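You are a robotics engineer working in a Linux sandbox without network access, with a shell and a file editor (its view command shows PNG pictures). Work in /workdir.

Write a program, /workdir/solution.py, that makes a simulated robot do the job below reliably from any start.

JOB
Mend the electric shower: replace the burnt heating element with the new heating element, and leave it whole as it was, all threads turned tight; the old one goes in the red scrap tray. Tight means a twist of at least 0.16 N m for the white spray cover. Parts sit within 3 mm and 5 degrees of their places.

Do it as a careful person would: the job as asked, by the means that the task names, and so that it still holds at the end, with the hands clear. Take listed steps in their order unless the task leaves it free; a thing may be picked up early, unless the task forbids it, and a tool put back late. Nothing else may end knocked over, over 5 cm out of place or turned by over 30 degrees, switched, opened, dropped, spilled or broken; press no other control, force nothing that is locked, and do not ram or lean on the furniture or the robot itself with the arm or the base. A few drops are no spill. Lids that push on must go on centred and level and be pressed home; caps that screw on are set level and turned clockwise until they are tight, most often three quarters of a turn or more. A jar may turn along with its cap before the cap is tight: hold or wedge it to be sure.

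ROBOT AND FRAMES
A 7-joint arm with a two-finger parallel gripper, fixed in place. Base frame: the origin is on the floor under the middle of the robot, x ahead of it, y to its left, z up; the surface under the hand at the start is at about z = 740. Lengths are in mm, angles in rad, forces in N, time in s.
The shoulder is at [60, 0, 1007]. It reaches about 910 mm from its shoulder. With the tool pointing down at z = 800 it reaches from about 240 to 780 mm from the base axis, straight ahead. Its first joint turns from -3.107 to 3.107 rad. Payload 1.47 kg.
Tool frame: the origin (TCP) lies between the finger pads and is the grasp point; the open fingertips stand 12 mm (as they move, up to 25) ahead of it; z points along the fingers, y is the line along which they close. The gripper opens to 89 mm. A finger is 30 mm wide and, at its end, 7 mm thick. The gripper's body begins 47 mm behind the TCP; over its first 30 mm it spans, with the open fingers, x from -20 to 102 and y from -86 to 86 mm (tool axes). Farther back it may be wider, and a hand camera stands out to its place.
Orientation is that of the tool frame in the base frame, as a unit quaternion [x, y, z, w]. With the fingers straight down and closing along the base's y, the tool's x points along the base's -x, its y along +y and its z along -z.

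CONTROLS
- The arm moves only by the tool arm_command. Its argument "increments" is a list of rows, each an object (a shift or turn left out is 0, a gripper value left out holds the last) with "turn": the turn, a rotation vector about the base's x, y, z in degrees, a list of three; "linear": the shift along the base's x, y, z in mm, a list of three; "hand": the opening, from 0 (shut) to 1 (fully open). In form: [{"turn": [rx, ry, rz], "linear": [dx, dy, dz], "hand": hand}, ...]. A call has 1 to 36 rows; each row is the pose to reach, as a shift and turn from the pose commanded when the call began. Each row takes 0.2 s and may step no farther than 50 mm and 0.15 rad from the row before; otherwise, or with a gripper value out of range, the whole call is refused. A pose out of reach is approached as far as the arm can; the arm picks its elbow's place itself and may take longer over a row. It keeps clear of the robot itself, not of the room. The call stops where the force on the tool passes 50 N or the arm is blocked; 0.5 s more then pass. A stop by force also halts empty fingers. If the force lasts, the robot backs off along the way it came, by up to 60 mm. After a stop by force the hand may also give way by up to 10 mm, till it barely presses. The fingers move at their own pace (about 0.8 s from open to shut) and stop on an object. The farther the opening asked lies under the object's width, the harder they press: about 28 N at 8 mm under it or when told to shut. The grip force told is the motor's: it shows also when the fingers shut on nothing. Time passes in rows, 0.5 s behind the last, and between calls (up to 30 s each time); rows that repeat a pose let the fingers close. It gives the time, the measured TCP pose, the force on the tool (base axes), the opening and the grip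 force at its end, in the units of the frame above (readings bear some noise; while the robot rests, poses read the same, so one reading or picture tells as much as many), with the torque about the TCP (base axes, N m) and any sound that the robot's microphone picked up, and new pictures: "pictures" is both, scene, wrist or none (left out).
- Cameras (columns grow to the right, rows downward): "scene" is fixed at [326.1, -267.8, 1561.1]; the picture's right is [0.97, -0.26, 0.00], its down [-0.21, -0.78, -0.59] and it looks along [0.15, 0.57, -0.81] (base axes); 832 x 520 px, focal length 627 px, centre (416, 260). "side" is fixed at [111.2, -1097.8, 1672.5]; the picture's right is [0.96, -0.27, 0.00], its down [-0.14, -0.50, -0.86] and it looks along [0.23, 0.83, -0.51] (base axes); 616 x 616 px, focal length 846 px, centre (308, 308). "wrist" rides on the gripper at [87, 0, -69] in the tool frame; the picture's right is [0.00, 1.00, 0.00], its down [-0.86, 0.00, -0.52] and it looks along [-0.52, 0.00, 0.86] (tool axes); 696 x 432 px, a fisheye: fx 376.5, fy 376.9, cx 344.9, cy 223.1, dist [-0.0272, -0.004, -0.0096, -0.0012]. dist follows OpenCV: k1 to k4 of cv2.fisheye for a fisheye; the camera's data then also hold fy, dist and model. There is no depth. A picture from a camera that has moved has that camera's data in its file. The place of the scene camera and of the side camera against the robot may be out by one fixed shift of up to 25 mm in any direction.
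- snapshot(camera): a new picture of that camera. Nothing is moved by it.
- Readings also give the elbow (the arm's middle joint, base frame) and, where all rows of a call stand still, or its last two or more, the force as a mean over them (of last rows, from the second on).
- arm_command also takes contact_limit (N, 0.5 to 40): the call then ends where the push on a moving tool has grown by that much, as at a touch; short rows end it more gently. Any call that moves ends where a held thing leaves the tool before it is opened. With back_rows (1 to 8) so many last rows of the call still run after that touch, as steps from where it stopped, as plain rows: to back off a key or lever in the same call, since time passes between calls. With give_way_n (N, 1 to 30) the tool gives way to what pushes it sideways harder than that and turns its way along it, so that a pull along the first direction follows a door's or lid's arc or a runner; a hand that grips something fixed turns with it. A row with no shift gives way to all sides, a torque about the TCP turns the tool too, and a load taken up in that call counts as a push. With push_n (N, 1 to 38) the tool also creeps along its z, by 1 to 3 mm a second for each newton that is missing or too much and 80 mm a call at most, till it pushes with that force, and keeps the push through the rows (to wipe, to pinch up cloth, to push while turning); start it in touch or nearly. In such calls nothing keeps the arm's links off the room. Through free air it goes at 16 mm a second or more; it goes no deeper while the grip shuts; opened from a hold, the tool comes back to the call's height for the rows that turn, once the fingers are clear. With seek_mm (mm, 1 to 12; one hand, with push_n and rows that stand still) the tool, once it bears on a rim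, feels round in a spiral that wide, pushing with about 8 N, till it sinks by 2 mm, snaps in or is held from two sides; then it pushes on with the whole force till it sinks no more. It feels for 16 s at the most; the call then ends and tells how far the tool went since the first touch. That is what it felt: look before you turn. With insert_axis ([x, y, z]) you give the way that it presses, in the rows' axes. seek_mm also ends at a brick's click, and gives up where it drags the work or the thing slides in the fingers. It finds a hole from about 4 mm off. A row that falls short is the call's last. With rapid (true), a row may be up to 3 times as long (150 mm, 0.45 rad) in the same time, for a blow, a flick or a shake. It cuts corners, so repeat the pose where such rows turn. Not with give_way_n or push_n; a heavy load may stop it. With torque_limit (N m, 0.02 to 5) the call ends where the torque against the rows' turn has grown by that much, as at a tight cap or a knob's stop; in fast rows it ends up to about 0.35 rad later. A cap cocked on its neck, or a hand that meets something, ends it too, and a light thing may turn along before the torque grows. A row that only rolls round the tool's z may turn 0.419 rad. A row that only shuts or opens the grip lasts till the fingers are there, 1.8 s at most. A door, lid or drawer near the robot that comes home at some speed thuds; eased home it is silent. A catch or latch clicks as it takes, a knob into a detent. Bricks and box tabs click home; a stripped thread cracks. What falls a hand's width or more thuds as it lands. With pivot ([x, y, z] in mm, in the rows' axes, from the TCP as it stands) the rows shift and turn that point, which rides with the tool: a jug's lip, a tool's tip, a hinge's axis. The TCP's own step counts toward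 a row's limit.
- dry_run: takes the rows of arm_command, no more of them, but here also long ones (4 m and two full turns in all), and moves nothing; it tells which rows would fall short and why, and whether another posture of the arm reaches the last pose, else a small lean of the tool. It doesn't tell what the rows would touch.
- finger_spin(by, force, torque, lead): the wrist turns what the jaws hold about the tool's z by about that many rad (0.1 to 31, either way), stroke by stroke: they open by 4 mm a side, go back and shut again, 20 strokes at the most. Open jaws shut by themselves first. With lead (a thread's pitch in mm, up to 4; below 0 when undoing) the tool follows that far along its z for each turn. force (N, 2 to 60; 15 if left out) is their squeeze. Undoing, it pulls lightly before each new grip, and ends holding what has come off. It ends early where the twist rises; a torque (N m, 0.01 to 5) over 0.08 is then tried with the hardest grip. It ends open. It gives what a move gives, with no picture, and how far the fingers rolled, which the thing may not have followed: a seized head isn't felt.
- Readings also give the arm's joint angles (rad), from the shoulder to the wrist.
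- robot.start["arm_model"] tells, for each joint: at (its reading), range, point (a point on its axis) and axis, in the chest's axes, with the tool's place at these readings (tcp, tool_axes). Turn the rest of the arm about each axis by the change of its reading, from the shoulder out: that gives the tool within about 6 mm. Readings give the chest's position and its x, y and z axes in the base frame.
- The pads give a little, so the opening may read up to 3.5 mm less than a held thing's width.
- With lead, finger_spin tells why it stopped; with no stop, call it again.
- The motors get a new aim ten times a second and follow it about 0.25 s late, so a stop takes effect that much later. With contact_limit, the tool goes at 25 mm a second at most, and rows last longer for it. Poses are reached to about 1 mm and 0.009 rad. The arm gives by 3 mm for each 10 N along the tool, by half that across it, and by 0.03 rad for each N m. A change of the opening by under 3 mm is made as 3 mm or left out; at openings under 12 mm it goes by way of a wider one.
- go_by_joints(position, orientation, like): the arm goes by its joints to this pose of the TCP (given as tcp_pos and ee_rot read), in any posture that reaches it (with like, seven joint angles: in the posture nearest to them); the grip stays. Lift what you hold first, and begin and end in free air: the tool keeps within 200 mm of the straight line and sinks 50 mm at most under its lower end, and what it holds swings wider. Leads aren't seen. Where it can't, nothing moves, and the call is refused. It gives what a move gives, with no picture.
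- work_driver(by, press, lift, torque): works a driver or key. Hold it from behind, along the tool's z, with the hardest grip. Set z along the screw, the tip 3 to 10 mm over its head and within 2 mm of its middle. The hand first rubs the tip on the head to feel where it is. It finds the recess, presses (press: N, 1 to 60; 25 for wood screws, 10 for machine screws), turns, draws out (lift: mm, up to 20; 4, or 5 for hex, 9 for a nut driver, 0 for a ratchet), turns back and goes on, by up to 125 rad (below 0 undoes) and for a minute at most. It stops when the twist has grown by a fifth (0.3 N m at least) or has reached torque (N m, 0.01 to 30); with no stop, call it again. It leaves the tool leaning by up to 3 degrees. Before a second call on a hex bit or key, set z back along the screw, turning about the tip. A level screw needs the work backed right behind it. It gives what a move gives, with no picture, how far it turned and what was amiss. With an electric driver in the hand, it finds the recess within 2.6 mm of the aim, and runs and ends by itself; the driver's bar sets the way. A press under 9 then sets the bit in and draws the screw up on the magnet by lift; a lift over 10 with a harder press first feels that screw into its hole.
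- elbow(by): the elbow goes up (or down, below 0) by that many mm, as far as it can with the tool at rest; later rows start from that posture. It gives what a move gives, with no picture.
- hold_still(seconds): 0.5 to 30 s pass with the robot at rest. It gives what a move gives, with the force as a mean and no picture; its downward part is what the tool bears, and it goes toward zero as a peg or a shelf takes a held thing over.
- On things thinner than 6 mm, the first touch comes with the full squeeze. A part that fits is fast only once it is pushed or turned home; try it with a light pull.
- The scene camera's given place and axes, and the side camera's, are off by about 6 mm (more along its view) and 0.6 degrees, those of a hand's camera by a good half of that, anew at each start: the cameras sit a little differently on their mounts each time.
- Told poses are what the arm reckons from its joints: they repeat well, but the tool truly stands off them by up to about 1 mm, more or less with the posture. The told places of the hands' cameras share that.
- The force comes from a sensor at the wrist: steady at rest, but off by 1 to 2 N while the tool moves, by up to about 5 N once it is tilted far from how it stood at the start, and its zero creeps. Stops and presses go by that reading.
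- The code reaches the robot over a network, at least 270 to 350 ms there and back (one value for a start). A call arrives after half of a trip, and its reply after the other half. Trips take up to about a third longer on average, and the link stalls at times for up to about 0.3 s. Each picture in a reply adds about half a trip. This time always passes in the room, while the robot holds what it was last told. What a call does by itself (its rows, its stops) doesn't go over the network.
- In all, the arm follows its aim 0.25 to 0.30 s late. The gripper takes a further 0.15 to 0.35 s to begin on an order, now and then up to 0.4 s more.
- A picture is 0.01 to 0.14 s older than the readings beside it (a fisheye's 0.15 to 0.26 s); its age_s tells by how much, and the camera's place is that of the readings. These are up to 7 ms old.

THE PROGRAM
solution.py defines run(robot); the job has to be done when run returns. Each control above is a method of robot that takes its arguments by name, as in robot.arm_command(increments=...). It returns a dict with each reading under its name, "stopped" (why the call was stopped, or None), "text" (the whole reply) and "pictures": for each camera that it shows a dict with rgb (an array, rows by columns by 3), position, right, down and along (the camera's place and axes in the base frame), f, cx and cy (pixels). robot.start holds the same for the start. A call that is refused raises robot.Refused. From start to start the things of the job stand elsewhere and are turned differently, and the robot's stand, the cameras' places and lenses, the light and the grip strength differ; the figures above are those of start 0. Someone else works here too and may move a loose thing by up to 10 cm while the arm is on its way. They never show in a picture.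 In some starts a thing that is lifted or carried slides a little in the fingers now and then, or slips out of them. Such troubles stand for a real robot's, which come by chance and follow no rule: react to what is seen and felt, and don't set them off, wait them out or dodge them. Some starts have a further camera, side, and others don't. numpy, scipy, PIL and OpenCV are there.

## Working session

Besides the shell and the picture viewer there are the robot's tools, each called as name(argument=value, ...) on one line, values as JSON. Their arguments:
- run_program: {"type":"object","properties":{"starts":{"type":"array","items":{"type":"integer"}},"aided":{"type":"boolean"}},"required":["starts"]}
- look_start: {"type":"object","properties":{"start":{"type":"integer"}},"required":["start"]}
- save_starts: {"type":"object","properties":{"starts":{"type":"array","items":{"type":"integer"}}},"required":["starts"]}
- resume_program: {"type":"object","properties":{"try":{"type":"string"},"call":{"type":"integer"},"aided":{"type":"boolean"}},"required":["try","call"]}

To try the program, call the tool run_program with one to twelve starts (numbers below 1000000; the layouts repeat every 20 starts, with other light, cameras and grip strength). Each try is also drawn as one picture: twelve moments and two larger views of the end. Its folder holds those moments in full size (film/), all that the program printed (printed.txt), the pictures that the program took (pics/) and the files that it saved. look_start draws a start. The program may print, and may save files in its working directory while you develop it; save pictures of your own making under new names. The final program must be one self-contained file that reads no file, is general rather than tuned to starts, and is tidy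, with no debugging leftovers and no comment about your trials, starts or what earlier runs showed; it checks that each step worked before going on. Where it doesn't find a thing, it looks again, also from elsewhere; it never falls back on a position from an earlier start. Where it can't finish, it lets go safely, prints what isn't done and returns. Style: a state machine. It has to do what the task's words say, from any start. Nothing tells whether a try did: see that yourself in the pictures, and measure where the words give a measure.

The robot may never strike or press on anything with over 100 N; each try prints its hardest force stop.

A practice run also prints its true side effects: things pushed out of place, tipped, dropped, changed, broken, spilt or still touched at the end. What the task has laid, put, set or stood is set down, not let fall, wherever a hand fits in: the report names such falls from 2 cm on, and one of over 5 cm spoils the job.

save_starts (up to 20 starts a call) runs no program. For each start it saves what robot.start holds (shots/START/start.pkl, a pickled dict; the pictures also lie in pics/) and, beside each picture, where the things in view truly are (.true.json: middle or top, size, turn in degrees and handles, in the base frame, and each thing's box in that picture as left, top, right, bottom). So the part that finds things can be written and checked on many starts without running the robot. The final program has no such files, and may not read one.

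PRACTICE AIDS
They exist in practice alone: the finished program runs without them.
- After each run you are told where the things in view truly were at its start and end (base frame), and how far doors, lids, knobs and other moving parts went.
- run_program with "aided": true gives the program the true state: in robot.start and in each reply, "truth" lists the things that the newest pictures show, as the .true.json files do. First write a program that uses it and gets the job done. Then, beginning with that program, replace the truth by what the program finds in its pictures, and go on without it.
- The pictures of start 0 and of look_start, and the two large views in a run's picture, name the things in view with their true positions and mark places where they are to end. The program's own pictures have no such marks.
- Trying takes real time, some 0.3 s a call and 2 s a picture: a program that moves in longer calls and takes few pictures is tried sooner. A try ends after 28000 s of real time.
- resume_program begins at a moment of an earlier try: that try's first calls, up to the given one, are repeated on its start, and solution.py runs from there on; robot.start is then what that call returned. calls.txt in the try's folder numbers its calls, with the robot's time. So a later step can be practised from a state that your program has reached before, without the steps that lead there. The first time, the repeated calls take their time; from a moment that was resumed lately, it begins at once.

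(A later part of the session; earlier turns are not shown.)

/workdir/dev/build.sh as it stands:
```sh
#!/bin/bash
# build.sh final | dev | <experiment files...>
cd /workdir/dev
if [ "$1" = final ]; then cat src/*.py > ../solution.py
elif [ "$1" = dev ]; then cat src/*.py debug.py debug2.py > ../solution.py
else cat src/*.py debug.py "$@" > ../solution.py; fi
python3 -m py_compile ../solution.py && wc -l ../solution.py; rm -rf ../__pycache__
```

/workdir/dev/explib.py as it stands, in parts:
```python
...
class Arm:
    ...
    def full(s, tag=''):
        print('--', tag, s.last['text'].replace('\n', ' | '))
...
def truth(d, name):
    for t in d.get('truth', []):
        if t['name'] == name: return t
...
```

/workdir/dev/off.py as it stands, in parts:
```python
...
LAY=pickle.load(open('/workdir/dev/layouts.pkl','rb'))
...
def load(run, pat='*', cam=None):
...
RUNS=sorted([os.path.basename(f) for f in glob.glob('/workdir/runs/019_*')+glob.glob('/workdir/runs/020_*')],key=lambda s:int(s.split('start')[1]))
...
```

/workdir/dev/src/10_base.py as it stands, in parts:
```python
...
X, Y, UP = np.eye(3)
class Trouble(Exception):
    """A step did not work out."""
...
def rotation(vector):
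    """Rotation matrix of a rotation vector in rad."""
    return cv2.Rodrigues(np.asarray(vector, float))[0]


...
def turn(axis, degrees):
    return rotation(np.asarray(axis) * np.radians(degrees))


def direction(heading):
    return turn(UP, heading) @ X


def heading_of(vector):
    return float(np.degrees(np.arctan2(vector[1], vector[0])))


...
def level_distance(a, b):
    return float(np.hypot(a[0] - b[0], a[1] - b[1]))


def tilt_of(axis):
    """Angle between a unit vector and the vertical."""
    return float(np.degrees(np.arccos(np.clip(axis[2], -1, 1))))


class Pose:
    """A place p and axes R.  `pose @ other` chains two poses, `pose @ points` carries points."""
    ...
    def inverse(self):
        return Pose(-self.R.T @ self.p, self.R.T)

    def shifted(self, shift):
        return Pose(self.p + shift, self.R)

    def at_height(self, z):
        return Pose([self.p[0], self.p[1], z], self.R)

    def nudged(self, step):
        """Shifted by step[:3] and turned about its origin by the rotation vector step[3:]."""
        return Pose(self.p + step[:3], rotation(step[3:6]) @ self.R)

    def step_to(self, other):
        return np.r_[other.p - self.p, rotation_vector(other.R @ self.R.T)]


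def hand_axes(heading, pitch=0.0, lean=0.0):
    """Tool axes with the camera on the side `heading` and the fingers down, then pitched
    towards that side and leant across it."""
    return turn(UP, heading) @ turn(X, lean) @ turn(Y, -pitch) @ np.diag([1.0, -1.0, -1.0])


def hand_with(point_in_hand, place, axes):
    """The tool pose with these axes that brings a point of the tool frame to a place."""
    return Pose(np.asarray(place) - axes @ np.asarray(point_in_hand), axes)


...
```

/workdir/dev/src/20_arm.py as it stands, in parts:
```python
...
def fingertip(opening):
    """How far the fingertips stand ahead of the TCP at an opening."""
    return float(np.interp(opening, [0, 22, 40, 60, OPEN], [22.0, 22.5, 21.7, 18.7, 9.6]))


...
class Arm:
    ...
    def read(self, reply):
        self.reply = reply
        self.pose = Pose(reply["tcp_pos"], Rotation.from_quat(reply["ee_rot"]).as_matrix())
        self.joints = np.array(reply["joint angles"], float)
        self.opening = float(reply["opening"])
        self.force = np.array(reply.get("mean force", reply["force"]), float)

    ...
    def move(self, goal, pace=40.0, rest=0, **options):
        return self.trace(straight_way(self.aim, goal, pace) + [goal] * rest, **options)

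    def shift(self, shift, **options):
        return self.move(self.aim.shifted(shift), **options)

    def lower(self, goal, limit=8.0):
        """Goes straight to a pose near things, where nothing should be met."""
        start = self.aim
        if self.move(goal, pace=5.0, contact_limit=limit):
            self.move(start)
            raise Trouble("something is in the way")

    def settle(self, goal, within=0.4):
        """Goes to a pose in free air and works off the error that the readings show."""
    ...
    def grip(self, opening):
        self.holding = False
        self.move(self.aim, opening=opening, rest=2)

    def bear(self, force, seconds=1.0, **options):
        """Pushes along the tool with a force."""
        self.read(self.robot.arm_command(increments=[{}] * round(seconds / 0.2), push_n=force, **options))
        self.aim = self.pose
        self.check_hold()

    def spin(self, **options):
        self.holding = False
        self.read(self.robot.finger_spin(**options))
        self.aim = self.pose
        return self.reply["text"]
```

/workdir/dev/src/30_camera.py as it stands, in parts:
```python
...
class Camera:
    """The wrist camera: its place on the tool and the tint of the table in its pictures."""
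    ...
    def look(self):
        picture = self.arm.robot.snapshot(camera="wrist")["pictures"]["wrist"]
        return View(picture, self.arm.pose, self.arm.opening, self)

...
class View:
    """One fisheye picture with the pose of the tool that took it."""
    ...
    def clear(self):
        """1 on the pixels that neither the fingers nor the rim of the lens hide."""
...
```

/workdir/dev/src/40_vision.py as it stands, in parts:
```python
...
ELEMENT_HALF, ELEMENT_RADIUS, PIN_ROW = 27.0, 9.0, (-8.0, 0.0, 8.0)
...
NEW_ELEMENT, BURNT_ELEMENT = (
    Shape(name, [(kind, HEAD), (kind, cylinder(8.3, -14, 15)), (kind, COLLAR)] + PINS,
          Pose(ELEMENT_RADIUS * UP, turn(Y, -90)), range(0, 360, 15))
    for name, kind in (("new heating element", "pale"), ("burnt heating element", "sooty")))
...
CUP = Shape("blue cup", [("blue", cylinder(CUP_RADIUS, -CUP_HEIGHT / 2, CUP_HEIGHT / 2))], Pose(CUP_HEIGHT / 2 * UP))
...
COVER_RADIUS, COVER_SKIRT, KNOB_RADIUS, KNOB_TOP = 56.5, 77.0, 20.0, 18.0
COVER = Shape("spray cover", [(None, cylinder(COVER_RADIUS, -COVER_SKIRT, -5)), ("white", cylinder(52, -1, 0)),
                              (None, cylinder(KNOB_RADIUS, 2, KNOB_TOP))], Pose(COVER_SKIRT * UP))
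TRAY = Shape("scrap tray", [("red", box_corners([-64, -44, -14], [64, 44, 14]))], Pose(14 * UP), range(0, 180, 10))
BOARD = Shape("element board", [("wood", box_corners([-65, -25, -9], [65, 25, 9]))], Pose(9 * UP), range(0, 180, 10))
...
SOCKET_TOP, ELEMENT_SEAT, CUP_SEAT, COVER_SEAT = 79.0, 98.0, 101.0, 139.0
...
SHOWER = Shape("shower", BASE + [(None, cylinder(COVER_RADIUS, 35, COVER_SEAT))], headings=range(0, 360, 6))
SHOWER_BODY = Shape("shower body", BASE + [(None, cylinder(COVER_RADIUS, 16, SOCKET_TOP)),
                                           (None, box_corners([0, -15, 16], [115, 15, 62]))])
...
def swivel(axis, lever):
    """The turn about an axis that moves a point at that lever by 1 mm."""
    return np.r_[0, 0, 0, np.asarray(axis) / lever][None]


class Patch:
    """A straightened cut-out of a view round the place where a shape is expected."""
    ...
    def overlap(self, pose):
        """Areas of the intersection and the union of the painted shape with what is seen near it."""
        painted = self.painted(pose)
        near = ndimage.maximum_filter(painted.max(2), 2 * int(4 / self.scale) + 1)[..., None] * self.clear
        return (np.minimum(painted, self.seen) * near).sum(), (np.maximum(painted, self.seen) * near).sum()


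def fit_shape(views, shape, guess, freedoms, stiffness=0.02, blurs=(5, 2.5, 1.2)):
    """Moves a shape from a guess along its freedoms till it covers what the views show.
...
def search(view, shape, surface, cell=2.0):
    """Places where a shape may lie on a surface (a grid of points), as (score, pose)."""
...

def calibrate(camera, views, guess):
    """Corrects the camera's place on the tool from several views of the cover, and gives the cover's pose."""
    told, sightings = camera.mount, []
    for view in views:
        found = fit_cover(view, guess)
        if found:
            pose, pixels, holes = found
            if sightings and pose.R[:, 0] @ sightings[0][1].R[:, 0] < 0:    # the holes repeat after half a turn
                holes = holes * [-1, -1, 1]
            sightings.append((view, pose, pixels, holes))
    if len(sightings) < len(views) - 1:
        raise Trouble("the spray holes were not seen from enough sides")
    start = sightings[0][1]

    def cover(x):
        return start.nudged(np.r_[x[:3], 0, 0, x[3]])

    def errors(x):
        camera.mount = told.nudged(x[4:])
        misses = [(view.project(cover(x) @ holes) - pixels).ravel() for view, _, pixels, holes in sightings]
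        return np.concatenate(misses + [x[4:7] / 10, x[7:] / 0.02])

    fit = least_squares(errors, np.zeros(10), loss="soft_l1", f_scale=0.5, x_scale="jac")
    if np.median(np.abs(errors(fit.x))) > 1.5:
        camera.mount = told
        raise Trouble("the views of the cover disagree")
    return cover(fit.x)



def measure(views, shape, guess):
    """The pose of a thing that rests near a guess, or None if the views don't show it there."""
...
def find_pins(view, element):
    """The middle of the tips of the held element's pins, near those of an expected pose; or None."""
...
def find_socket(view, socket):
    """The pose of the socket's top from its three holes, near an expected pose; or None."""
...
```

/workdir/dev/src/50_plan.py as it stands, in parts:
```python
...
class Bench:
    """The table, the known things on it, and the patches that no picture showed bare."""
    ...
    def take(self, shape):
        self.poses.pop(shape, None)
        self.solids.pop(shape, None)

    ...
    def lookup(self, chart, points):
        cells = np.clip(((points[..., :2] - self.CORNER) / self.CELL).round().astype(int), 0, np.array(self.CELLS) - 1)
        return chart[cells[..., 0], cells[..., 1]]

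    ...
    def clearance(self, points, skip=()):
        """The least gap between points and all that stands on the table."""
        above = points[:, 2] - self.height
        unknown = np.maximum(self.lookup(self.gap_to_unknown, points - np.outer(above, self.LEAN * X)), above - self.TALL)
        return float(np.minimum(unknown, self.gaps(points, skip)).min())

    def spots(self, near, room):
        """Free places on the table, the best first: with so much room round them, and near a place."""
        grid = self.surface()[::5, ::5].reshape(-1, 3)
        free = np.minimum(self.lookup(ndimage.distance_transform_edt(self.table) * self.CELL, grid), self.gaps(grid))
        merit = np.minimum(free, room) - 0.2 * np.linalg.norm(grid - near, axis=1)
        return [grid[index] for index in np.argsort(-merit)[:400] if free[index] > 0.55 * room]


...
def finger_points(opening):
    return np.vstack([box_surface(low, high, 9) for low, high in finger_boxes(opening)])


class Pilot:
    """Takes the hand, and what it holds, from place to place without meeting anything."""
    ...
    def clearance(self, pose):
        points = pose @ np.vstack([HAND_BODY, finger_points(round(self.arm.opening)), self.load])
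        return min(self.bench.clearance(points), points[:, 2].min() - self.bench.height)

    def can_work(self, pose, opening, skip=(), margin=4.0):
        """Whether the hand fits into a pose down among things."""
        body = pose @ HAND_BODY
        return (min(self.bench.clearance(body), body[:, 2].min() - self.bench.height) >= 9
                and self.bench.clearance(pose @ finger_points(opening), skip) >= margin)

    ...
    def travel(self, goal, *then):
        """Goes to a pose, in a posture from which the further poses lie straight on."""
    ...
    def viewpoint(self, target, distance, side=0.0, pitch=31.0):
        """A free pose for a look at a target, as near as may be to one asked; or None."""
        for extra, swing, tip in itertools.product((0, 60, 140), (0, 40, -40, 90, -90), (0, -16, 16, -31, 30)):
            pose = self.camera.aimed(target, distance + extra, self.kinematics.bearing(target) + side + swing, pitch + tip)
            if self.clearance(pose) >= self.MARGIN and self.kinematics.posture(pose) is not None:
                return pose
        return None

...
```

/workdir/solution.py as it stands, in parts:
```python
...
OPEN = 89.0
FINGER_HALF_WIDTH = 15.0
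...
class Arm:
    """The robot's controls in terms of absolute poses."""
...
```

```bash
cd /workdir/dev; python3 - <<'EOF'
p='src/40_vision.py'; s=open(p).read()
s=s.replace('''        if found:
            pose, pixels, holes = found
''','''        if found and len(found[1]) >= 30:
            pose, pixels, holes = found
''')
s=s.replace("if len(sightings) < len(views) - 1:","if len(sightings) < 6:")
open(p,'w').write(s)
EOF
cat > src/55_scout.py <<'EOF'


# ---------------------------------------------------------------- looking for things

class Scout:
    """Finds the shower and the loose things, and enters them on the bench."""

    def __init__(self, pilot):
        self.pilot, self.camera, self.bench = pilot, pilot.camera, pilot.bench

    def sweep(self, side=0.0):
        """Views of the whole table from high up."""
        kinematics = self.pilot.kinematics
        foot = np.r_[kinematics.shoulder[:2], self.bench.height]
        bearings = (-32, 8, 45) if kinematics.bearing(self.pilot.arm.pose.p) < 8 else (45, 8, -32)
        return [self.pilot.look_at(foot + 520 * direction(bearing), 500, side) for bearing in bearings]

    def candidates(self, shape, views, around=None, rise=0.0):
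        """Likely poses of a thing, the best first: all over the table, or round a place."""
        corner, cells = (Bench.CORNER, 2 * np.array(Bench.CELLS)) if around is None else (around[:2] - 200, (200, 200))
        surface = self.bench.surface(corner, cells, 2.0) + rise * UP
        poses = []
        for _, pose in sorted((hit for view in views for hit in search(view, shape, surface)), key=lambda hit: -hit[0]):
            if self.bench.lookup(self.bench.table, pose.p) and all(level_distance(pose.p, other.p) > 20 for other in poses):
                poses.append(pose)
        return poses[:4]

    def spot(self, shape, views, around=None):
        """Enters a thing on the bench if the views show it, and gives its pose; or None."""
        for guess in self.candidates(shape, views, around):
            pose = measure(views, shape, guess)
            if pose:
                self.bench.put(shape, pose)
                return pose
        return None

    def find(self, shape):
        """The pose of a loose thing: it is looked for where it was last, then all over the table."""
        for side in (0, 50):
            for place in self.places(shape, side):
                pose = self.spot(shape, [self.pilot.look_at(place, 300, side)], around=place)
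                if pose:
                    return pose
        self.bench.take(shape)
        raise Trouble(f"the {shape.name} was not found")

    def places(self, shape, side):
        if shape in self.bench.poses:
            yield self.bench.poses[shape].p
        for pose in self.candidates(shape, self.sweep(side)):
            if self.pilot.viewpoint(pose.p, 300, side):
                yield pose.p

    def survey(self, side):
        """Finds the shower, corrects the camera on its cover and charts the table.  Gives the shower's pose."""
        look_at, views = self.pilot.look_at, self.sweep(side)
        for guess in self.candidates(COVER, views, rise=COVER_SEAT - COVER_SKIRT):
            views.append(look_at(guess.p, 280, side))
            cover = measure(views, COVER, guess)
            if cover:
                break
        else:
            raise Trouble("the shower was not found")
        views += [look_at(cover.p + [x, y, -COVER_SEAT], 430, side) for x, y in ((-130, -170), (-130, 170), (10, 170))]
        self.chart(views, cover)
        close = [look_at(cover.p, distance, heading, pitch) for distance, heading, pitch in (
            (170, 0, 25), (150, 90, 0), (160, 140, -5), (250, 70, 15), (250, -70, 15), (160, -140, -5), (150, -90, 0), (150, 0, 0))]
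        return self.chart(views + close, calibrate(self.camera, views + close, cover))

    def chart(self, views, cover):
        foot = cover.p - COVER_SEAT * UP
        wide = [view for view in views if view.eye.p[2] > foot[2] + 350]
        patches = [Patch(view, SHOWER, foot) for view in wide]
        guess = max((Pose(foot, turn(UP, heading)) for heading in SHOWER.headings),
                    key=lambda pose: sum(patch.overlap(pose)[0] for patch in patches))
        shower, _ = fit_shape(wide, SHOWER, guess, swivel(UP, 100))
        self.bench.height = foot[2]
        self.bench.put(SHOWER_BODY, shower)
        self.bench.put(COVER, cover)
        self.bench.chart(views)
        for shape in (TRAY, BOARD, NEW_ELEMENT):
            self.spot(shape, wide, around=None)
        self.bench.chart(views)
        return shower
EOF
cat > src/60_job.py <<'EOF'


# ---------------------------------------------------------------- ways to grip

HOVER = 60.0            # height over a grip from which the hand takes a last look
PLUG_PITCH = 55.0       # an element taken off the table at this pitch can be stood up by turning the wrist


class Grasp:
    """A pose of the hand at a thing, with the opening before the grip and the width gripped."""

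    def __init__(self, pose, opening, width):
        self.pose, self.opening, self.width = pose, opening, width
        self.hover = pose.shifted(HOVER * UP)


def top_grasp(shape, pose, heading):
    """Straight from above, for a thing that stands upright."""
    rise, opening, width = {COVER: (26.0, 68, 40), CUP: (22.0, 74, 50), BURNT_ELEMENT: (20.0, 44, 20)}[shape]
    return Grasp(Pose(pose.p + rise * UP, hand_axes(heading)), opening, width)


def low_grasp(element, spot, heading, pitch, opening, width):
    """At a spot of an element that lies, with the fingertips 2 mm over the table.

    The heading counts from the way that the pins point."""
    tip = fingertip(width)
    axes = hand_axes(heading_of(-element.R[:, 2]) + heading, pitch)
    pose = hand_with([-11 * np.clip(pitch / 30, -1, 1), 0, tip - 5.5], element @ spot, axes)
    lowest = (pose @ [[-FINGER_HALF_WIDTH, 0, tip], [FINGER_HALF_WIDTH, 0, tip]])[:, 2].min()
    return Grasp(pose.shifted((element.p[2] - ELEMENT_RADIUS + 2 - lowest) * UP), opening, width)


def plug_grasp(element):
    return low_grasp(element, 21 * UP, 0, PLUG_PITCH, 38, 20)


def other_grasps(element):
    """Grips across an element and from end to end, each with what it costs."""
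    across = [(0, 21 * UP, 0, 38, 20), (0.5, 12 * UP, 0, 38, 20), (2, 21 * UP, 0, 29, 20), (2, -10 * UP, 0, 42, 26)]
    lengthwise = [(2 + abs(side) / 5, side * Y, 90, 68, 54) for side in (0, -4, 4, -8, 8)]
    for (cost, spot, heading, opening, width), flip, pitch in itertools.product(
            across + lengthwise, (0, 180), (0, 20, -20, 35, -35, 50)):
        yield cost + abs(pitch) / 25, low_grasp(element, spot, heading + flip, pitch, opening, width)


# ---------------------------------------------------------------- the job

class Job:
    """The state machine.  Each state does a step, checks it and gives the next state."""

    def __init__(self, robot):
        self.arm = Arm(robot)
        self.camera = Camera(self.arm)
        self.bench = Bench(740.0)
        self.pilot = Pilot(self.arm, self.camera, self.bench)
        self.scout = Scout(self.pilot)
        self.reach = self.arm.kinematics.posture
        self.shower = self.facing = self.held = self.in_hand = None
        self.tops, self.failures = {}, {}

    # ---- handling

    def seat(self, height):
        return self.shower @ Pose(height * UP)

    def shut(self, shape, pose, width):
        """Grips a thing that has this pose."""
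        self.arm.grip(0)
        if abs(self.arm.opening - width) > 4:
            raise Trouble(f"the grip missed the {shape.name}")
        self.held, self.in_hand = shape, self.arm.pose.inverse() @ pose
        self.pilot.load, self.arm.holding = self.in_hand @ shape.points, True
        self.bench.take(shape)

    def release(self, opening):
        """Lets go and rises clear."""
        self.bench.put(self.held, self.arm.pose @ self.in_hand)
        self.held, self.pilot.load = None, np.zeros((0, 3))
        self.arm.grip(opening)
        self.arm.shift(HOVER * UP)
        self.arm.aim = self.arm.pose
        self.arm.grip(OPEN)

    def descend(self, grasp):
        self.pilot.travel(grasp.hover, grasp.pose)
        self.arm.move(grasp.pose.shifted(32 * UP), opening=grasp.opening, rest=2)
        self.arm.lower(grasp.pose)

    def touch_down(self, pose, early=4.0, late=5.0, force=3.0):
        """Comes down on to a pose till it touches, and gives how far above that pose it did."""
        if not self.arm.move(pose.shifted(early * UP), pace=5.0, contact_limit=max(force, 5.0)):
            if not self.arm.move(pose.shifted(-late * UP), pace=2.0, contact_limit=force, rest=1):
                return -late
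        return self.arm.pose.p[2] - pose.p[2]

    def approach(self, shape, plan):
        """Goes over a loose thing till a last look finds it where it was thought; gives its pose and the grasp."""
        pose = self.bench.poses.get(shape) or self.scout.find(shape)
        for _ in range(4):
            grasp = plan(pose)
            self.pilot.travel(grasp.hover, grasp.pose)
            seen = measure([self.camera.look()], shape, pose)
            if seen and level_distance(seen.p, pose.p) < 8:
                self.bench.put(shape, seen)
                return seen, plan(seen)
            pose = self.scout.find(shape)
        raise Trouble(f"the {shape.name} does not stay in sight")

    def feel_top(self, height):
        """Touches the top of what stands on the shower's axis with shut fingers, and gives its height."""
        pose = Pose(self.seat(height).p + fingertip(0) * UP, hand_axes(self.facing))
        self.pilot.travel(pose.shifted(45 * UP), pose)
        self.arm.move(pose.shifted(16 * UP), opening=0, rest=3)
        rise = self.touch_down(pose, force=2.0)
        if abs(rise) > 4:
            self.arm.shift(40 * UP)
            raise Trouble("the part is not at its place on the shower")
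        return self.arm.pose.p[2] - fingertip(0)

    def press_home(self, shape):
        """Presses a part with the fingertips till its top is as low as the old one's was."""
        for _ in range(3):
            self.feel_top(self.tops[shape] - self.bench.height)
            for force in (18, 37):
                self.arm.bear(force, seconds=1.4, give_way_n=1.5)
            self.arm.bear(3, give_way_n=1.5)
            self.arm.shift(25 * UP)
            self.arm.aim = self.arm.pose
            proud = self.feel_top(self.tops[shape] - self.bench.height) - self.tops[shape]
            self.arm.shift(40 * UP, opening=OPEN)
            if proud < 0.6:
                return
        raise Trouble(f"the {shape.name} does not go home")

    def pull(self, shape, height):
        """Notes the height of a part that is pushed on to the shower, grips it and pulls it off."""
        half = shape.points[:, 2].max()
        self.tops[shape] = self.feel_top(height + half)
        self.arm.shift(20 * UP)
        pose = self.seat(self.tops[shape] - half - self.bench.height)
        grasp = top_grasp(shape, pose, self.facing)
        self.arm.grip(grasp.opening)
        self.arm.lower(grasp.pose)
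        self.shut(shape, pose, grasp.width)
        self.arm.shift(30 * UP, pace=3.0, rest=1)

    def upright_at(self, place, heading):
        """The hand's pose that stands the held thing upright with its origin at a place."""
        axes = hand_axes(heading)
        axis = axes @ self.in_hand.R[:, 2]
        return hand_with(self.in_hand.p, place, rotation(np.cross(axis, UP)) @ axes)

    def look_in_hand(self):
        """Measures how the held cover or cup sits in the fingers."""
        view = self.camera.look()
        guess = view.hand @ self.in_hand
        if self.held is COVER:
            found = fit_cover(view, guess, level=False)
            pose = found and found[0]
        else:
            along = np.c_[view.hand.R.T[[0, 2]], np.zeros((2, 3))]
            pose, agreement = fit_shape([view], CUP, guess, np.vstack([along, swivel(view.hand.R[:, 1], 30)]))
            pose = agreement > 0.7 and pose
        if not pose:
            raise Trouble(f"the {self.held.name} is not seen in the hand")
        self.in_hand = view.hand.inverse() @ pose
        self.pilot.load = self.in_hand @ self.held.points

    def park(self):
        """Stands the held cover or cup on a free part of the table."""
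        for spot in self.bench.spots(near=self.shower.p, room=150):
            place = spot + self.held.lying.p
            pose = self.upright_at(place, self.facing)
            if level_distance(spot, self.shower.p) > 200 and self.reach(pose.shifted(150 * UP), pose) is not None:
                break
        else:
            raise Trouble("there is no free place on the table")
        self.pilot.travel(pose.shifted(25 * UP), pose)
        self.look_in_hand()
        if abs(self.touch_down(self.upright_at(place, self.facing))) > 4:
            raise Trouble(f"the {self.held.name} did not meet the table")
        self.release(top_grasp(self.held, pose, 0).opening)

    def fetch(self, shape):
        pose, grasp = self.approach(shape, lambda pose: top_grasp(shape, pose, self.facing))
        self.descend(grasp)
        self.shut(shape, pose, grasp.width)

    def set_on(self, height, rest):
        """Sets the held cup or cover on the shower, where it comes to rest so far above its seat."""
        place = self.seat(height + rest).p
        over = self.upright_at(place, self.facing)
        self.pilot.travel(over.shifted(80 * UP), over)
        self.look_in_hand()
        pose = self.upright_at(place, self.facing)
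        self.arm.settle(pose.at_height(self.arm.aim.p[2]))
        if self.touch_down(pose, early=10.0) > 3:
            self.arm.bear(10, seek_mm=5)
        if abs(self.arm.pose.p[2] - pose.p[2]) > 3:
            raise Trouble(f"the {self.held.name} does not go on")

    def spin_knob(self, stop, **options):
        for _ in range(4):
            if stop in self.arm.spin(force=40, **options):
                return
        raise Trouble("the cover's thread does not come to its end")

    def choose_grasp(self, element):
        """The grip for plugging in if there is room for it, else the one with the most room."""
        skip = (NEW_ELEMENT,)
        ranked = sorted(other_grasps(element), key=lambda option: option[0] - min(
            8, self.bench.clearance(option[1].pose @ finger_points(option[1].opening), skip)))
        for grasp, margin in [(plug_grasp(element), 6)] + [(grasp, 1.5) for _, grasp in ranked]:
            if self.pilot.can_work(grasp.pose, grasp.opening, skip, margin) and self.reach(grasp.hover, grasp.pose) is not None:
                return grasp
        raise Trouble("the hand cannot get at the new heating element")

    # ---- states

    def survey(self):
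        self.shower = self.scout.survey(side=(0, 40, -40)[self.failures.get("survey", 0) % 3])
        self.facing = heading_of(self.shower.R[:, 0])
        self.tops[COVER] = self.bench.poses[COVER].p[2]
        return self.unscrew_cover

    def unscrew_cover(self):
        pose = self.seat(COVER_SEAT)
        grasp = top_grasp(COVER, pose, self.facing)
        self.descend(grasp)
        self.spin_knob("come off", by=-12, lead=-2.5)
        self.shut(COVER, pose.shifted((self.arm.pose.p[2] - grasp.pose.p[2]) * UP), grasp.width)
        if self.arm.shift(15 * UP, pace=5.0, contact_limit=15):
            raise Trouble("the cover is still on its thread")
        self.bench.put(CUP, self.seat(CUP_SEAT))
        return self.park_cover

    def park_cover(self):
        self.park()
        return self.pull_cup

    def pull_cup(self):
        self.pull(CUP, CUP_SEAT)
        self.bench.put(BURNT_ELEMENT, self.seat(ELEMENT_SEAT))
        return self.park_cup

    def park_cup(self):
        self.park()
        return self.pull_burnt

    def pull_burnt(self):
        self.scout.find(TRAY)
        self.pull(BURNT_ELEMENT, ELEMENT_SEAT)
        self.tops[NEW_ELEMENT] = self.tops[BURNT_ELEMENT]
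        return self.scrap_burnt

    def scrap_burnt(self):
        def plan(tray):
            tips = self.in_hand @ (-ELEMENT_HALF * UP)
            bearing = self.arm.kinematics.bearing(tray.p)
            for heading in bearing + np.array([60, -60, 90, -90, 30, -30, 0, 120, -120]):
                pose = hand_with(tips, tray.p + 24 * direction(heading) - 5 * UP, hand_axes(heading, 50))
                grasp = Grasp(pose, 40, 20)
                if self.pilot.can_work(pose, 40, (TRAY,)) and self.reach(grasp.hover, pose) is not None:
                    return grasp
            raise Trouble("the hand cannot get into the scrap tray")

        _, grasp = self.approach(TRAY, plan)
        self.arm.move(grasp.pose.shifted(35 * UP))
        if self.touch_down(grasp.pose, early=6.0, late=8.0) > 8:
            raise Trouble("the burnt heating element met the tray's rim")
        self.release(grasp.opening)
        self.bench.take(BURNT_ELEMENT)
        return self.check_scrap

    def check_scrap(self):
        self.scout.find(TRAY)
        return self.fetch_new

    def fetch_new(self):
        self.scout.find(NEW_ELEMENT)
        element, grasp = self.approach(NEW_ELEMENT, self.choose_grasp)
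        self.pilot.travel(grasp.hover, grasp.pose)
        growth = (fingertip(grasp.width) - fingertip(grasp.opening)) * -grasp.pose.R[2, 2]
        self.arm.move(grasp.pose.shifted(35 * UP), opening=grasp.opening, rest=2)
        if abs(self.touch_down(grasp.pose.shifted(-(2 + growth) * UP))) > 4:
            raise Trouble("the fingers did not reach the table beside the new heating element")
        self.arm.shift((2 + growth) * UP)
        self.shut(NEW_ELEMENT, self.arm.pose @ grasp.pose.inverse() @ element, grasp.width)
        self.arm.shift(HOVER * UP, pace=20.0)
        fit_to_plug = np.abs(grasp.pose.step_to(plug_grasp(element).pose)).max() < 1e-3
        return self.plug_new if fit_to_plug else self.turn_new

    def turn_new(self):
        """Lays the new element where it can be taken with the grip for plugging in."""
        for spot, side in itertools.product(self.bench.spots(near=self.shower.p, room=130), (70, -70, 100, -100, 40, -40, 0)):
            element = Pose(spot, turn(UP, self.arm.kinematics.bearing(spot) + side)) @ NEW_ELEMENT.lying
            grasps = plug_grasp(element), Grasp(element @ self.in_hand.inverse(), round(self.arm.opening) + 16, 0)
            if all(self.bench.clearance(grasp.pose @ HAND_BODY) > 35 and self.reach(grasp.hover, grasp.pose) is not None
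                   for grasp in grasps):
                break
        else:
            raise Trouble("there is no free place on the table")
        pose = grasps[1].pose
        self.pilot.travel(pose.shifted(25 * UP), pose)
        self.touch_down(pose)
        self.release(grasps[1].opening)
        return self.fetch_new

    def plug_new(self):
        arm, socket = self.arm, self.seat(SOCKET_TOP)
        axes = hand_axes(self.facing + 180, PLUG_PITCH - 90)
        tips = self.in_hand @ (-ELEMENT_HALF * UP)

        def over(x, y, z):
            return hand_with(tips, socket @ [x, y, z], axes)

        self.pilot.travel(over(0, 0, 30), over(0, 0, -10))
        arm.lower(over(0, 0, 9))
        arm.settle(over(0, 0, 9))
        view = self.camera.look()
        pins, socket = find_pins(view, view.hand @ self.in_hand), find_socket(view, socket)
        if pins is None or socket is None:
            raise Trouble("the pins or their holes are not seen")
        tips = view.hand.inverse() @ pins
        holes = np.array(list(itertools.product(np.arange(-4, 4.1, 0.25), np.arange(-1.5, 1.6, 0.25))))
        tried, eye = [], self.camera.mount.p
        for _ in range(10):
            belief = np.exp(-0.5 * np.sum((holes / [1.0, 0.35]) ** 2, axis=1))
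            for hand in tried:
                tapped = (socket.inverse() @ hand @ tips)[:2]
                belief *= 1 - 0.9 * np.exp(-np.sum(((holes - tapped) / 0.7) ** 2, axis=1))
            x, y = holes[belief.argmax()]
            arm.settle(over(x, y, 3.5))
            arm.move(over(x, y, -5), pace=2.0, contact_limit=3.5, rest=1)
            depth = socket.p[2] - (arm.pose @ tips)[2]
            if depth > 3:
                break
            if not tried:
                tips = tips + (tips - eye) * depth / -(arm.pose.R @ (tips - eye))[2]
            tried.append(arm.pose)
            arm.shift(3 * UP)
        else:
            raise Trouble("the pins did not find their holes")
        arm.shift(-8 * UP, pace=2.0, contact_limit=8)
        self.release(45)
        self.bench.put(NEW_ELEMENT, self.seat(ELEMENT_SEAT))
        return self.press_new

    def press_new(self):
        self.press_home(NEW_ELEMENT)
        return self.fetch_cup

    def fetch_cup(self):
        self.fetch(CUP)
        return self.fit_cup

    def fit_cup(self):
        self.set_on(CUP_SEAT, rest=1.0)
        self.release(74)
        return self.press_cup

    def press_cup(self):
        self.press_home(CUP)
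        return self.fetch_cover

    def fetch_cover(self):
        self.fetch(COVER)
        return self.fit_cover

    def fit_cover(self):
        self.set_on(COVER_SEAT, rest=6.0)
        self.held, self.pilot.load = None, np.zeros((0, 3))
        self.spin_knob("rose to the torque", by=10, lead=2.5, torque=0.22)
        self.arm.shift(HOVER * UP, opening=OPEN)
        return self.check_cover

    def check_cover(self):
        self.pilot.look_at(self.seat(COVER_SEAT).p, 170, 0, 10)
        return None

    def run(self):
        state = self.survey
        while state:
            try:
                state = state()
            except Trouble as trouble:
                print("not done:", state.__name__, trouble)
                return


def run(robot):
    Job(robot).run()
EOF
cat > debug.py <<'EOF'

# ======== development hooks
import pickle, sys, time
np.set_printoptions(precision=2, suppress=True, linewidth=200)
_N = [0]
TRUTH = {}
STATE = ['v']
def _look(self):
    reply = self.arm.robot.snapshot(camera="wrist")
    picture = reply["pictures"]["wrist"]
    for t in reply.get("truth") or []:
        if 'centre' in t: TRUTH[t['name']] = t
    self.truth = {t['name']: t for t in reply.get("truth") or [] if 'centre' in t}
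    if _N[0] == 0: print('snapshot keys', list(reply))
    tag = STATE[0] + '-' + sys._getframe(1).f_code.co_name
    pickle.dump(dict(pic=picture, p=self.arm.pose.p, R=self.arm.pose.R, opening=self.arm.opening, truth=reply.get('truth'), tint=self.tint,
                     mount=(self.mount.p, self.mount.R), q=self.arm.joints, t=self.arm.reply['t']), open('%03d_%s.pkl' % (_N[0], tag), 'wb'))
    view = View(picture, self.arm.pose, self.arm.opening, self); view.n = _N[0]; view.truth = self.truth
    _N[0] += 1
    return view
Camera.look = _look
EOF
cat > debug2.py <<'EOF'
import functools, traceback
NAMES = {'blue cup': 'blue chamber cup', 'spray cover': 'white spray cover', 'scrap tray': 'red scrap tray'}
def _truth(view, shape):
    t = view.truth.get(NAMES.get(shape.name, shape.name))
    return t
def _vs(view, shape, pose):
    t = _truth(view, shape)
    if not pose: return 'None truth %s' % (t and (t['centre'], t['yaw'], t['tilt']),)
    c = pose @ ([0, 0, -29.5] if shape is COVER else [0, 0, 0])
    return 'at %s tilt %.1f' % (c.round(1), tilt_of(pose.R[:, 2])) + (' err %s (yaw %s tilt %s)' % ((c - t['centre']).round(1), t['yaw'], t['tilt']) if t else '')
def _wrap(owner, name, after=None, before=None):
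    old = getattr(owner, name) if not isinstance(owner, dict) else owner[name]
    @functools.wraps(old)
    def new(*a, **k):
        if before: before(*a, **k)
        r = old(*a, **k)
        if after: after(r, *a, **k)
        return r
    if isinstance(owner, dict): owner[name] = new
    else: setattr(owner, name, new)
_G = globals(); _AG = [0]; _J = [None]
def _state(name):
    old = getattr(Job, name)
    @functools.wraps(old)
    def new(self):
        STATE[0] = name; _J[0] = self
        print('== %s t=%.0f call %d' % (name, self.arm.reply['t'], _CALLS[0]))
        try: return old(self)
        except Trouble as e:
            print('!! TROUBLE', name, type(e).__name__, e, '| p', self.arm.pose.p, 'op', self.arm.opening, 'q', self.arm.joints, 'call', _CALLS[0], [f.name for f in traceback.extract_tb(e.__traceback__) if f.name != 'new'])
            if 'short' in str(e): print('   ', self.arm.reply['text'][-400:].replace('\n', ' | '))
            self.camera.look(); raise
    setattr(Job, name, new)
import inspect
_src = inspect.getsource(Job) if False else None
_names = list(Job.__dict__)
for _n in _names[_names.index('survey'):]:
    if callable(Job.__dict__[_n]) and Job.__dict__[_n].__code__.co_argcount == 1 and _n not in ('run', 'recover', 'give_up'): _state(_n)
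_CALLS = [0]
def _count(*a, **k): _CALLS[0] += 1
_wrap(Camera, 'look', before=_count)
def _read(r, self, reply):
    if reply is not self.robot.start: _CALLS[0] += 1
    if reply.get('sound'): print('   SOUND', reply['sound'], 't', reply['t'])
    elif 'sound' in reply['text'] or 'heard' in reply['text']: print('   SOUND?', reply['text'][-150:].replace('\n', ' | '))
_wrap(Arm, 'read', _read)
_wrap(_G, 'fit_shape', lambda r, *a, **k: _AG.__setitem__(0, r[1]))
_wrap(_G, 'measure', lambda r, views, shape, guess: print('   measure', views[-1].n, shape.name, _vs(views[-1], shape, r), 'agree %.2f' % _AG[0] if shape is not COVER else ''))
_wrap(_G, 'calibrate', lambda r, cam, views, guess: print('   calibrated', r.p, cam.mount.p))
_wrap(Scout, 'chart', lambda r, *a: print('   shower', r.p, round(heading_of(r.R[:, 0]), 2)))
_wrap(Job, 'touch_down', lambda r, self, *a, **k: print('   touch %.1f' % r, self.arm.pose.p, 'F', self.arm.force))
_wrap(Job, 'shut', lambda r, self, shape, *a: print('   shut', shape.name, self.arm.opening, 'gf', self.arm.reply['grasp_force'], 'p', self.arm.pose.p))
_wrap(Job, 'look_in_hand', lambda r, self: print('   in hand', _N[0] - 1, self.in_hand.p, 'axis', np.degrees(self.in_hand.R[:2, 2]), _vs(self.camera, self.held, self.arm.pose @ self.in_hand), '%.2f' % _AG[0]))
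_wrap(Job, 'choose_grasp', lambda r, self, e: print('   grasp', r.pose.p, 'pitch %.0f' % tilt_of(-r.pose.R[:, 2]), 'heading %.0f' % heading_of(np.cross(r.pose.R[:, 1], -UP)), r.opening, r.width))
_wrap(Arm, 'spin', lambda r, self, **k: print('   spin', k['by'], self.pose.p, r[r.index('fingers rolled'):].replace('\n', ' | ')))
_wrap(Arm, 'bear', lambda r, self, f, *a, **k: print('   bear', f, self.pose.p, 'F', self.force, self.reply['text'].split('chest axes')[1].split('\n', 1)[-1][:200] if 'seek_mm' in k else ''))
_wrap(_G, 'find_pins', lambda r, view, e: print('   pins', view.n, None if r is None else ((e.inverse() @ r) + 27 * UP, view.hand.inverse() @ r), '%.2f' % _AG[0], (lambda t: t and (t['centre'], t['tilt']))(_truth(view, NEW_ELEMENT))))
_wrap(_G, 'find_socket', lambda r, view, s: print('   holes', r and s.inverse() @ r.p))
def _trace(r, self, poses, opening=None, **k):
    if STATE[0] == 'plug_new' and k.get('contact_limit') in (3.5, 8): print('   tap', r, self.pose.p, 'aimed', poses[-1].p, 'F', self.force, 'q', self.joints)
    if len(poses) > 3 and not k and np.linalg.norm(self.pose.p - self.aim.p) > 2: print('   OFF', self.pose.p - self.aim.p, self.force)
_wrap(Arm, 'trace', _trace)
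EOF
./build.sh dev
```

```text
1372 ../solution.py
```

run_program(starts=[6], aided=true)

```text
start 6: the program ran to its end; ended at 218 s after 57 calls; force stops 0; side effects: shower cup is still touched; picture: runs/021_start6/film.png
truly, at the start (base frame, mm): new heating element middle [434.0, 400.0, 749.0], turned -102.0 degrees; white spray cover middle [570.0, 250.0, 850.0], turned -90.0 degrees; red scrap tray top [527.0, 59.0, 744.0], turned -125.0 degrees; red scrap tray middle [527.0, 59.0, 754.0], turned -125.0 degrees
truly, at the end (base frame, mm): new heating element middle [434.0, 400.0, 749.0], turned -102.0 degrees; blue chamber cup middle [570.0, 249.0, 870.0], turned -90.0 degrees; white spray cover middle [342.0, 250.0, 787.0], turned -89.0 degrees; red scrap tray top [527.0, 59.0, 744.0], turned -125.0 degrees; red scrap tray middle [527.0, 59.0, 754.0], turned -125.0 degrees; element board middle [510.0, 440.0, 749.0], turned -90.0 degrees; leaflet middle [853.0, 424.0, 873.0], turned -91.0 degrees
== survey t=0 call 0
snapshot keys ['stopped', 'text', 'taken', 'truth', 'pictures']
   measure 3 spray cover at [567.1 247.7 852. ] tilt 0.0 err [-2.9 -2.3  2. ] (yaw -90.0 tilt 0) 
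   measure 6 element board None truth ([510.0, 440.0, 749.0], -90.0, 0) agree 0.48
   measure 6 element board None truth ([510.0, 440.0, 749.0], -90.0, 0) agree 0.49
   measure 6 element board None truth ([510.0, 440.0, 749.0], -90.0, 0) agree 0.46
   measure 6 element board None truth ([510.0, 440.0, 749.0], -90.0, 0) agree 0.48
   measure 6 new heating element at [431.2 397.1 751.5] tilt 90.0 err [-2.8 -2.9  2.5] (yaw -102.0 tilt 90) agree 0.78
   shower [567.08 247.66 742.46] 0.17
   calibrated [568.98 249.46 877.51] [ 86.34  -2.22 -63.42]
   measure 11 element board None truth ([510.0, 440.0, 749.0], -90.0, 0) agree 0.49
   measure 11 element board None truth ([510.0, 440.0, 749.0], -90.0, 0) agree 0.48
   measure 11 element board None truth ([510.0, 440.0, 749.0], -90.0, 0) agree 0.44
   measure 11 element board None truth ([510.0, 440.0, 749.0], -90.0, 0) agree 0.48
   measure 11 new heating element at [432.3 398.2 747.5] tilt 90.0 err [-1.7 -1.8 -1.5] (yaw -102.0 tilt 90) agree 0.77
   shower [568.98 249.46 738.51] -0.1
== unscrew_cover t=68 call 31
   spin -12 [569.2 250.  911.1] fingers rolled: -12.008 | strokes: 6
   spin -12 [569.9 250.1 917.2] fingers rolled: -3.84 | strokes: 2 | stopped: it has come off its thread and is still held
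   shut spray cover 40.0 gf 28.0 p [569.8 250.1 917.1]
== park_cover t=177 call 38
   in hand 15 [ 0.07  0.12 27.69] axis [ 0.17 -0.58] at [338.9 249.4 809. ] tilt 0.2 err [-2.1 -0.6 -1. ] (yaw -89.0 tilt 1) 0.77
   touch 0.9 [339.6 249.7 844.1] F [-0.2 -0.3 -0.8]
== pull_cup t=197 call 47
   touch 1.8 [569.7 249.6 894.3] F [-0.7 -0.1  0.7]
   shut blue cup 49.7 gf 28.0 p [568.2 249.9 863.6]
   SOUND?  about the tool's z of: [2.618, -4.014] | chest position: [-0.1, 0.1, 1007.0] | chest axes: [[1.0, 0.0, 0.0], [0.0, 1.0, 0.0], [0.0, 0.0, 1.0]] | heard: pop
== park_cup t=217 call 56
!! TROUBLE park_cup Trouble there is no free way for the hand | p [568.4 248.8 892.9] op 49.7 q [ 0.1   0.42  0.41  1.74 -0.19  1.02  0.58] call 56 ['park_cup', 'park', 'travel']
not done: park_cup there is no free way for the hand
```

```bash
cd /workdir/dev; python3 - <<'EOF'
p='src/55_scout.py'; s=open(p).read()
s=s.replace('''        poses = []
        for _, pose in sorted((hit for view in views for hit in search(view, shape, surface)), key=lambda hit: -hit[0]):
            if self.bench.lookup(self.bench.table, pose.p) and all(''','''        table, poses = ndimage.binary_fill_holes(self.bench.table), []
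        for _, pose in sorted((hit for view in views for hit in search(view, shape, surface)), key=lambda hit: -hit[0]):
            if self.bench.lookup(table, pose.p) and all(''')
open(p,'w').write(s)
p='debug2.py'; s=open(p).read()
s=s.replace('''    if reply.get('sound'): print('   SOUND', reply['sound'], 't', reply['t'])
    elif 'sound' in reply['text'] or 'heard' in reply['text']: print('   SOUND?', reply['text'][-150:].replace('\\n', ' | '))''','''    if 'heard' in reply['text']: print('   HEARD', reply['text'].split('heard:')[1].split('\\n')[0], 't', reply['t'], 'call', _CALLS[0], self.pose.p)''')
open(p,'w').write(s)
p='debug.py'; s=open(p).read()
s=s.replace("    if _N[0] == 0: print('snapshot keys', list(reply))\n","")
open(p,'w').write(s)
EOF
./build.sh dev
```

```text
1370 ../solution.py
```

run_program(starts=[6], aided=true)

```text
start 6: the program ran to its end; ended at 302 s after 38 calls; force stops 0; side effects: shower cover is still touched; picture: runs/022_start6/film.png
truly, at the start (base frame, mm): new heating element middle [434.0, 400.0, 749.0], turned -102.0 degrees; white spray cover middle [570.0, 250.0, 850.0], turned -90.0 degrees; red scrap tray top [527.0, 59.0, 744.0], turned -125.0 degrees; red scrap tray middle [527.0, 59.0, 754.0], turned -125.0 degrees
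truly, at the end (base frame, mm): new heating element middle [434.0, 400.0, 749.0], turned -102.0 degrees; white spray cover middle [570.0, 250.0, 856.0], turned 53.0 degrees; red scrap tray top [527.0, 59.0, 744.0], turned -125.0 degrees; red scrap tray middle [527.0, 59.0, 754.0], turned -125.0 degrees; element board middle [510.0, 440.0, 749.0], turned -90.0 degrees; leaflet middle [853.0, 424.0, 873.0], turned -91.0 degrees
== survey t=0 call 0
   measure 3 spray cover at [567.2 247.6 851.9] tilt 0.0 err [-2.8 -2.4  1.9] (yaw -90.0 tilt 0) 
   measure 6 scrap tray at [524.3  55.8 756.4] tilt 0.0 agree 0.93
   measure 6 element board at [507.7 436.9 751.4] tilt 0.0 err [-2.3 -3.1  2.4] (yaw -90.0 tilt 0) agree 0.94
   measure 6 new heating element at [431.1 397.  751.4] tilt 90.0 err [-2.9 -3.   2.4] (yaw -102.0 tilt 90) agree 0.76
   shower [567.23 247.57 742.41] 0.22
   calibrated [569.03 249.43 876.99] [ 86.73  -1.79 -62.76]
   measure 11 scrap tray at [525.2  56.4 752. ] tilt 0.0 err [-1.8 -2.6 -2. ] (yaw -125.0 tilt 0) agree 0.94
   measure 11 element board at [508.5 438.1 747. ] tilt 0.0 err [-1.5 -1.9 -2. ] (yaw -90.0 tilt 0) agree 0.95
   measure 11 new heating element at [432.1 398.5 747. ] tilt 90.0 err [-1.9 -1.5 -2. ] (yaw -102.0 tilt 90) agree 0.76
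   shower [569.03 249.43 737.99] -0.07
== unscrew_cover t=65 call 30
   spin -12 [569.2 249.9 910.1] fingers rolled: -12.008 | strokes: 6
   spin -12 [570.3 248.5 916.9] fingers rolled: -8.535 | strokes: 7
   spin -12 [569.9 249.2 925.4] fingers rolled: -8.081 | strokes: 7 | stopped: the grip shut on nothing
   spin -12 [569.9 249.2 925.4] fingers rolled: 0.0 | strokes: 0 | stopped: the jaws are shut, and hold nothing
!! TROUBLE unscrew_cover Trouble the cover's thread does not come to its end | p [569.9 249.2 925.4] op 0.0 q [-0.02  0.41  0.56  1.68 -0.23  1.11 -0.31] call 37 ['unscrew_cover', 'spin_knob']
not done: unscrew_cover the cover's thread does not come to its end
```

```bash
cd /workdir/dev; cat ../runs/022_start6/calls.txt | tail -9; grep -h "spin" ../runs/00[3-7]_start6/printed.txt | sed -e 's/| ee_rot.*chest axes: [^|]*//' | cut -c1-250 | head; python3 - <<'EOF'
import re
p='src/40_vision.py'; s=open(p).read()
s=s.replace('''def calibrate(camera, views, guess):
    """Corrects the camera's place on the tool from several views of the cover, and gives the cover's pose."""''','''def calibrate(camera, views, guess, height):
    """Corrects the camera's place on the tool from several views of the cover at a known height.

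    Gives the cover's pose."""''')
s=s.replace("return np.concatenate(misses + [x[4:7] / 10, x[7:] / 0.02])","return np.concatenate(misses + [x[4:7] / 10, x[7:] / 0.02])")
s=s.replace('''    start = sightings[0][1]

    def cover(x):
        return start.nudged(np.r_[x[:3], 0, 0, x[3]])
''','''    start = sightings[0][1].at_height(height)

    def cover(x):
        return start.nudged(np.r_[x[:2], 0, 0, 0, x[2]])
''')
s=s.replace("camera.mount = told.nudged(x[4:])","camera.mount = told.nudged(x[3:])").replace("[x[4:7] / 10, x[7:] / 0.02]","[x[3:6] / 10, x[6:] / 0.02]").replace("least_squares(errors, np.zeros(10)","least_squares(errors, np.zeros(9)")
open(p,'w').write(s)
EOF
cat > k5.py <<'EOF'
from off import *
for r in RUNS+['021_start6','022_start6']:
    s=int(r.split('start')[1]); V=load(r); L=LAY[s]; c=np.array(L['white spray cover']['centre'])
    V=[v for v in V if 'survey' in v.name or r<'021']
    if r>'021':
        for v in V: v.camera.mount=Pose(*V[0].d['mount'])
    cam=V[0].camera; told=cam.mount
    g=fit_cover(V[3],Pose(np.r_[c[:2],879]))[0]
    P=calibrate(cam,V,g,879.1)
    print(s,P.p-np.r_[c[:2],0],told.step_to(cam.mount)*[1,1,1,57.3,57.3,57.3], len(V))
EOF
python3 k5.py
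```

```text
30 65.5 s snapshot
31 83.6 s arm_command
32 85.1 s arm_command
33 87.4 s arm_command
34 151.8 s finger_spin
35 225.6 s finger_spin
36 299.5 s finger_spin
37 301.8 s finger_spin
38 302.1 s snapshot
-- spin t: 152.4 | tcp_pos: [569.3, 249.8, 911.7] | fingers rolled: -12.008 | strokes: 5
-- spin t: 169.8 | tcp_pos: [570.3, 249.1, 917.1] | fingers rolled: -2.269 | strokes: 2 | stopped: it has come off its thread and is still held
0 [  0.05  -0.53 879.1 ] [-4.29  0.45  3.14 -0.66  0.05  0.2 ] 13
1 [  0.72   0.39 879.1 ] [-3.12  1.72  0.62 -0.07 -0.14 -0.14] 16
2 [  0.2   -0.08 879.1 ] [ 2.19 -0.79 -1.1  -0.09  0.16  0.51] 15
3 [ -0.3   -0.21 879.1 ] [-2.38  2.07  2.18 -0.28  0.08 -0.25] 16
4 [  0.4   -0.05 879.1 ] [-2.7   0.69  0.9  -0.4   0.04  0.08] 14
5 [  0.29   0.   879.1 ] [-2.33 -5.17 -4.76  0.03  0.01 -0.21] 15
7 [ -0.02  -0.03 879.1 ] [-3.16 -0.81 -3.96  0.35  0.21 -0.02] 15
8 [ -0.02  -1.23 879.1 ] [ 5.41 -4.39  1.03  0.54  0.18 -0.43] 15
9 [  0.14  -0.12 879.1 ] [ 0.17 -0.61  1.6   0.   -0.34 -0.23] 14
10 [ -0.15  -1.19 879.1 ] [-2.48 -2.2   2.97  0.17 -0.1   0.27] 15
12 [ -0.61   0.05 879.1 ] [ 0.46  2.09 -2.49  0.61  0.11  0.3 ] 16
13 [ -0.09  -0.08 879.1 ] [-3.18 -1.45  2.61 -0.1  -0.2   0.35] 16
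15 [ -0.12   0.08 879.1 ] [ 1.02 -1.01  1.18  0.09 -0.2  -0.  ] 15
16 [  0.42  -0.21 879.1 ] [-4.03 -4.44  2.    0.23 -0.14 -0.53] 15
6 [ -1.07  -0.51 879.1 ] [ 0.08 -1.88  3.95 -0.16  0.04 -0.16] 15
6 [ -1.07  -0.61 879.1 ] [ 0.22 -1.58  3.94 -0.12 -0.03 -0.07] 15
```

```bash
cd /workdir/dev; python3 - <<'EOF'
p='src/55_scout.py'; s=open(p).read()
a=s.index('    def survey(self, side):'); b=s.index('    def chart(self')
s=s[:a]+'''    def survey(self, side):
        """Finds the shower and charts the table.  Gives the shower's pose."""
        views = self.sweep(side)
        for guess in self.candidates(COVER, views, rise=COVER_SEAT - COVER_SKIRT):
            views.append(self.pilot.look_at(guess.p, 280, side))
            cover = measure(views, COVER, guess)
            if cover:
                self.views = views + [self.pilot.look_at(cover.p + [x, y, -COVER_SEAT], 430, side)
                                      for x, y in ((-130, -170), (-130, 170), (10, 170))]
                return self.chart(cover)
        raise Trouble("the shower was not found")

    def calibrate(self, height):
        """Corrects the camera on the cover, whose height is known, and charts the table anew."""
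        cover = self.bench.poses[COVER].at_height(height)
        self.views += [self.pilot.look_at(cover.p, distance, side, pitch) for distance, side, pitch in (
            (170, 0, 25), (150, 90, 0), (160, 140, -5), (250, 70, 15),
            (250, -70, 15), (160, -140, -5), (150, -90, 0), (150, 0, 0))]
        return self.chart(calibrate(self.camera, self.views, cover, height))

'''+s[b:]
s=s.replace('''    def chart(self, views, cover):
        foot = cover.p - COVER_SEAT * UP
        wide = [view for view in views if''','''    def chart(self, cover):
        foot = cover.p - COVER_SEAT * UP
        wide = [view for view in self.views if''').replace("self.bench.chart(views)","self.bench.chart(self.views)").replace("self.spot(shape, wide, around=None)","self.spot(shape, wide)")
s=s.replace("pilot, pilot.camera, pilot.bench\n","pilot, pilot.camera, pilot.bench\n        self.views = []\n")
open(p,'w').write(s)
p='src/60_job.py'; s=open(p).read()
a=s.index('        self.tops[COVER] = self.bench.poses'); b=s.index('    def park_cover(self')
s=s[:a]+'''        return self.gauge

    def gauge(self):
        self.tops[COVER] = self.feel_top(COVER_SEAT + KNOB_TOP, within=12.0)
        self.arm.shift(40 * UP, opening=OPEN)
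        self.shower = self.scout.calibrate(self.tops[COVER] - KNOB_TOP)
        self.facing = heading_of(self.shower.R[:, 0])
        return self.unscrew_cover

    def unscrew_cover(self):
        pose, grasp = self.approach(COVER, lambda pose: top_grasp(COVER, pose, self.facing))
        self.descend(grasp)
        risen = pose.p[2] + KNOB_TOP - self.tops[COVER]
        turns = max(THREAD_LENGTH - risen, 1.0) / THREAD_PITCH + 0.3
        for by in np.full(round(turns + 0.3), -2 * np.pi * turns / round(turns + 0.3)):
            if "come off" in self.arm.spin(by=by, lead=-THREAD_PITCH, force=40):
                break
        self.shut(COVER, pose.at_height(self.arm.pose.p[2] - 28), grasp.width)
        if self.arm.shift(15 * UP, pace=5.0, contact_limit=12):
            self.release(grasp.opening)
            raise Trouble("the cover is still on its thread")
        self.bench.put(CUP, self.seat(CUP_SEAT))
        return self.park_cover

'''+s[b:]
s=s.replace('''    def feel_top(self, height):''','''    def feel_top(self, height, within=4.0):''').replace('''        self.arm.move(pose.shifted(16 * UP), opening=0, rest=3)
        rise = self.touch_down(pose, force=2.0)
        if abs(rise) > 4:''','''        self.arm.move(pose.shifted((within + 12) * UP), opening=0, rest=3)
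        if abs(self.touch_down(pose, early=within, late=within + 1, force=2.0)) > within:''')
s=s.replace('''PLUG_PITCH = 55.0 ''','''THREAD_LENGTH, THREAD_PITCH = 6.0, 2.5
PLUG_PITCH = 55.0 ''')
open(p,'w').write(s)
p='debug2.py'; s=open(p).read()
s=s.replace("lambda r, cam, views, guess:","lambda r, cam, *a:")
open(p,'w').write(s)
EOF
./build.sh dev
```

```text
1387 ../solution.py
```

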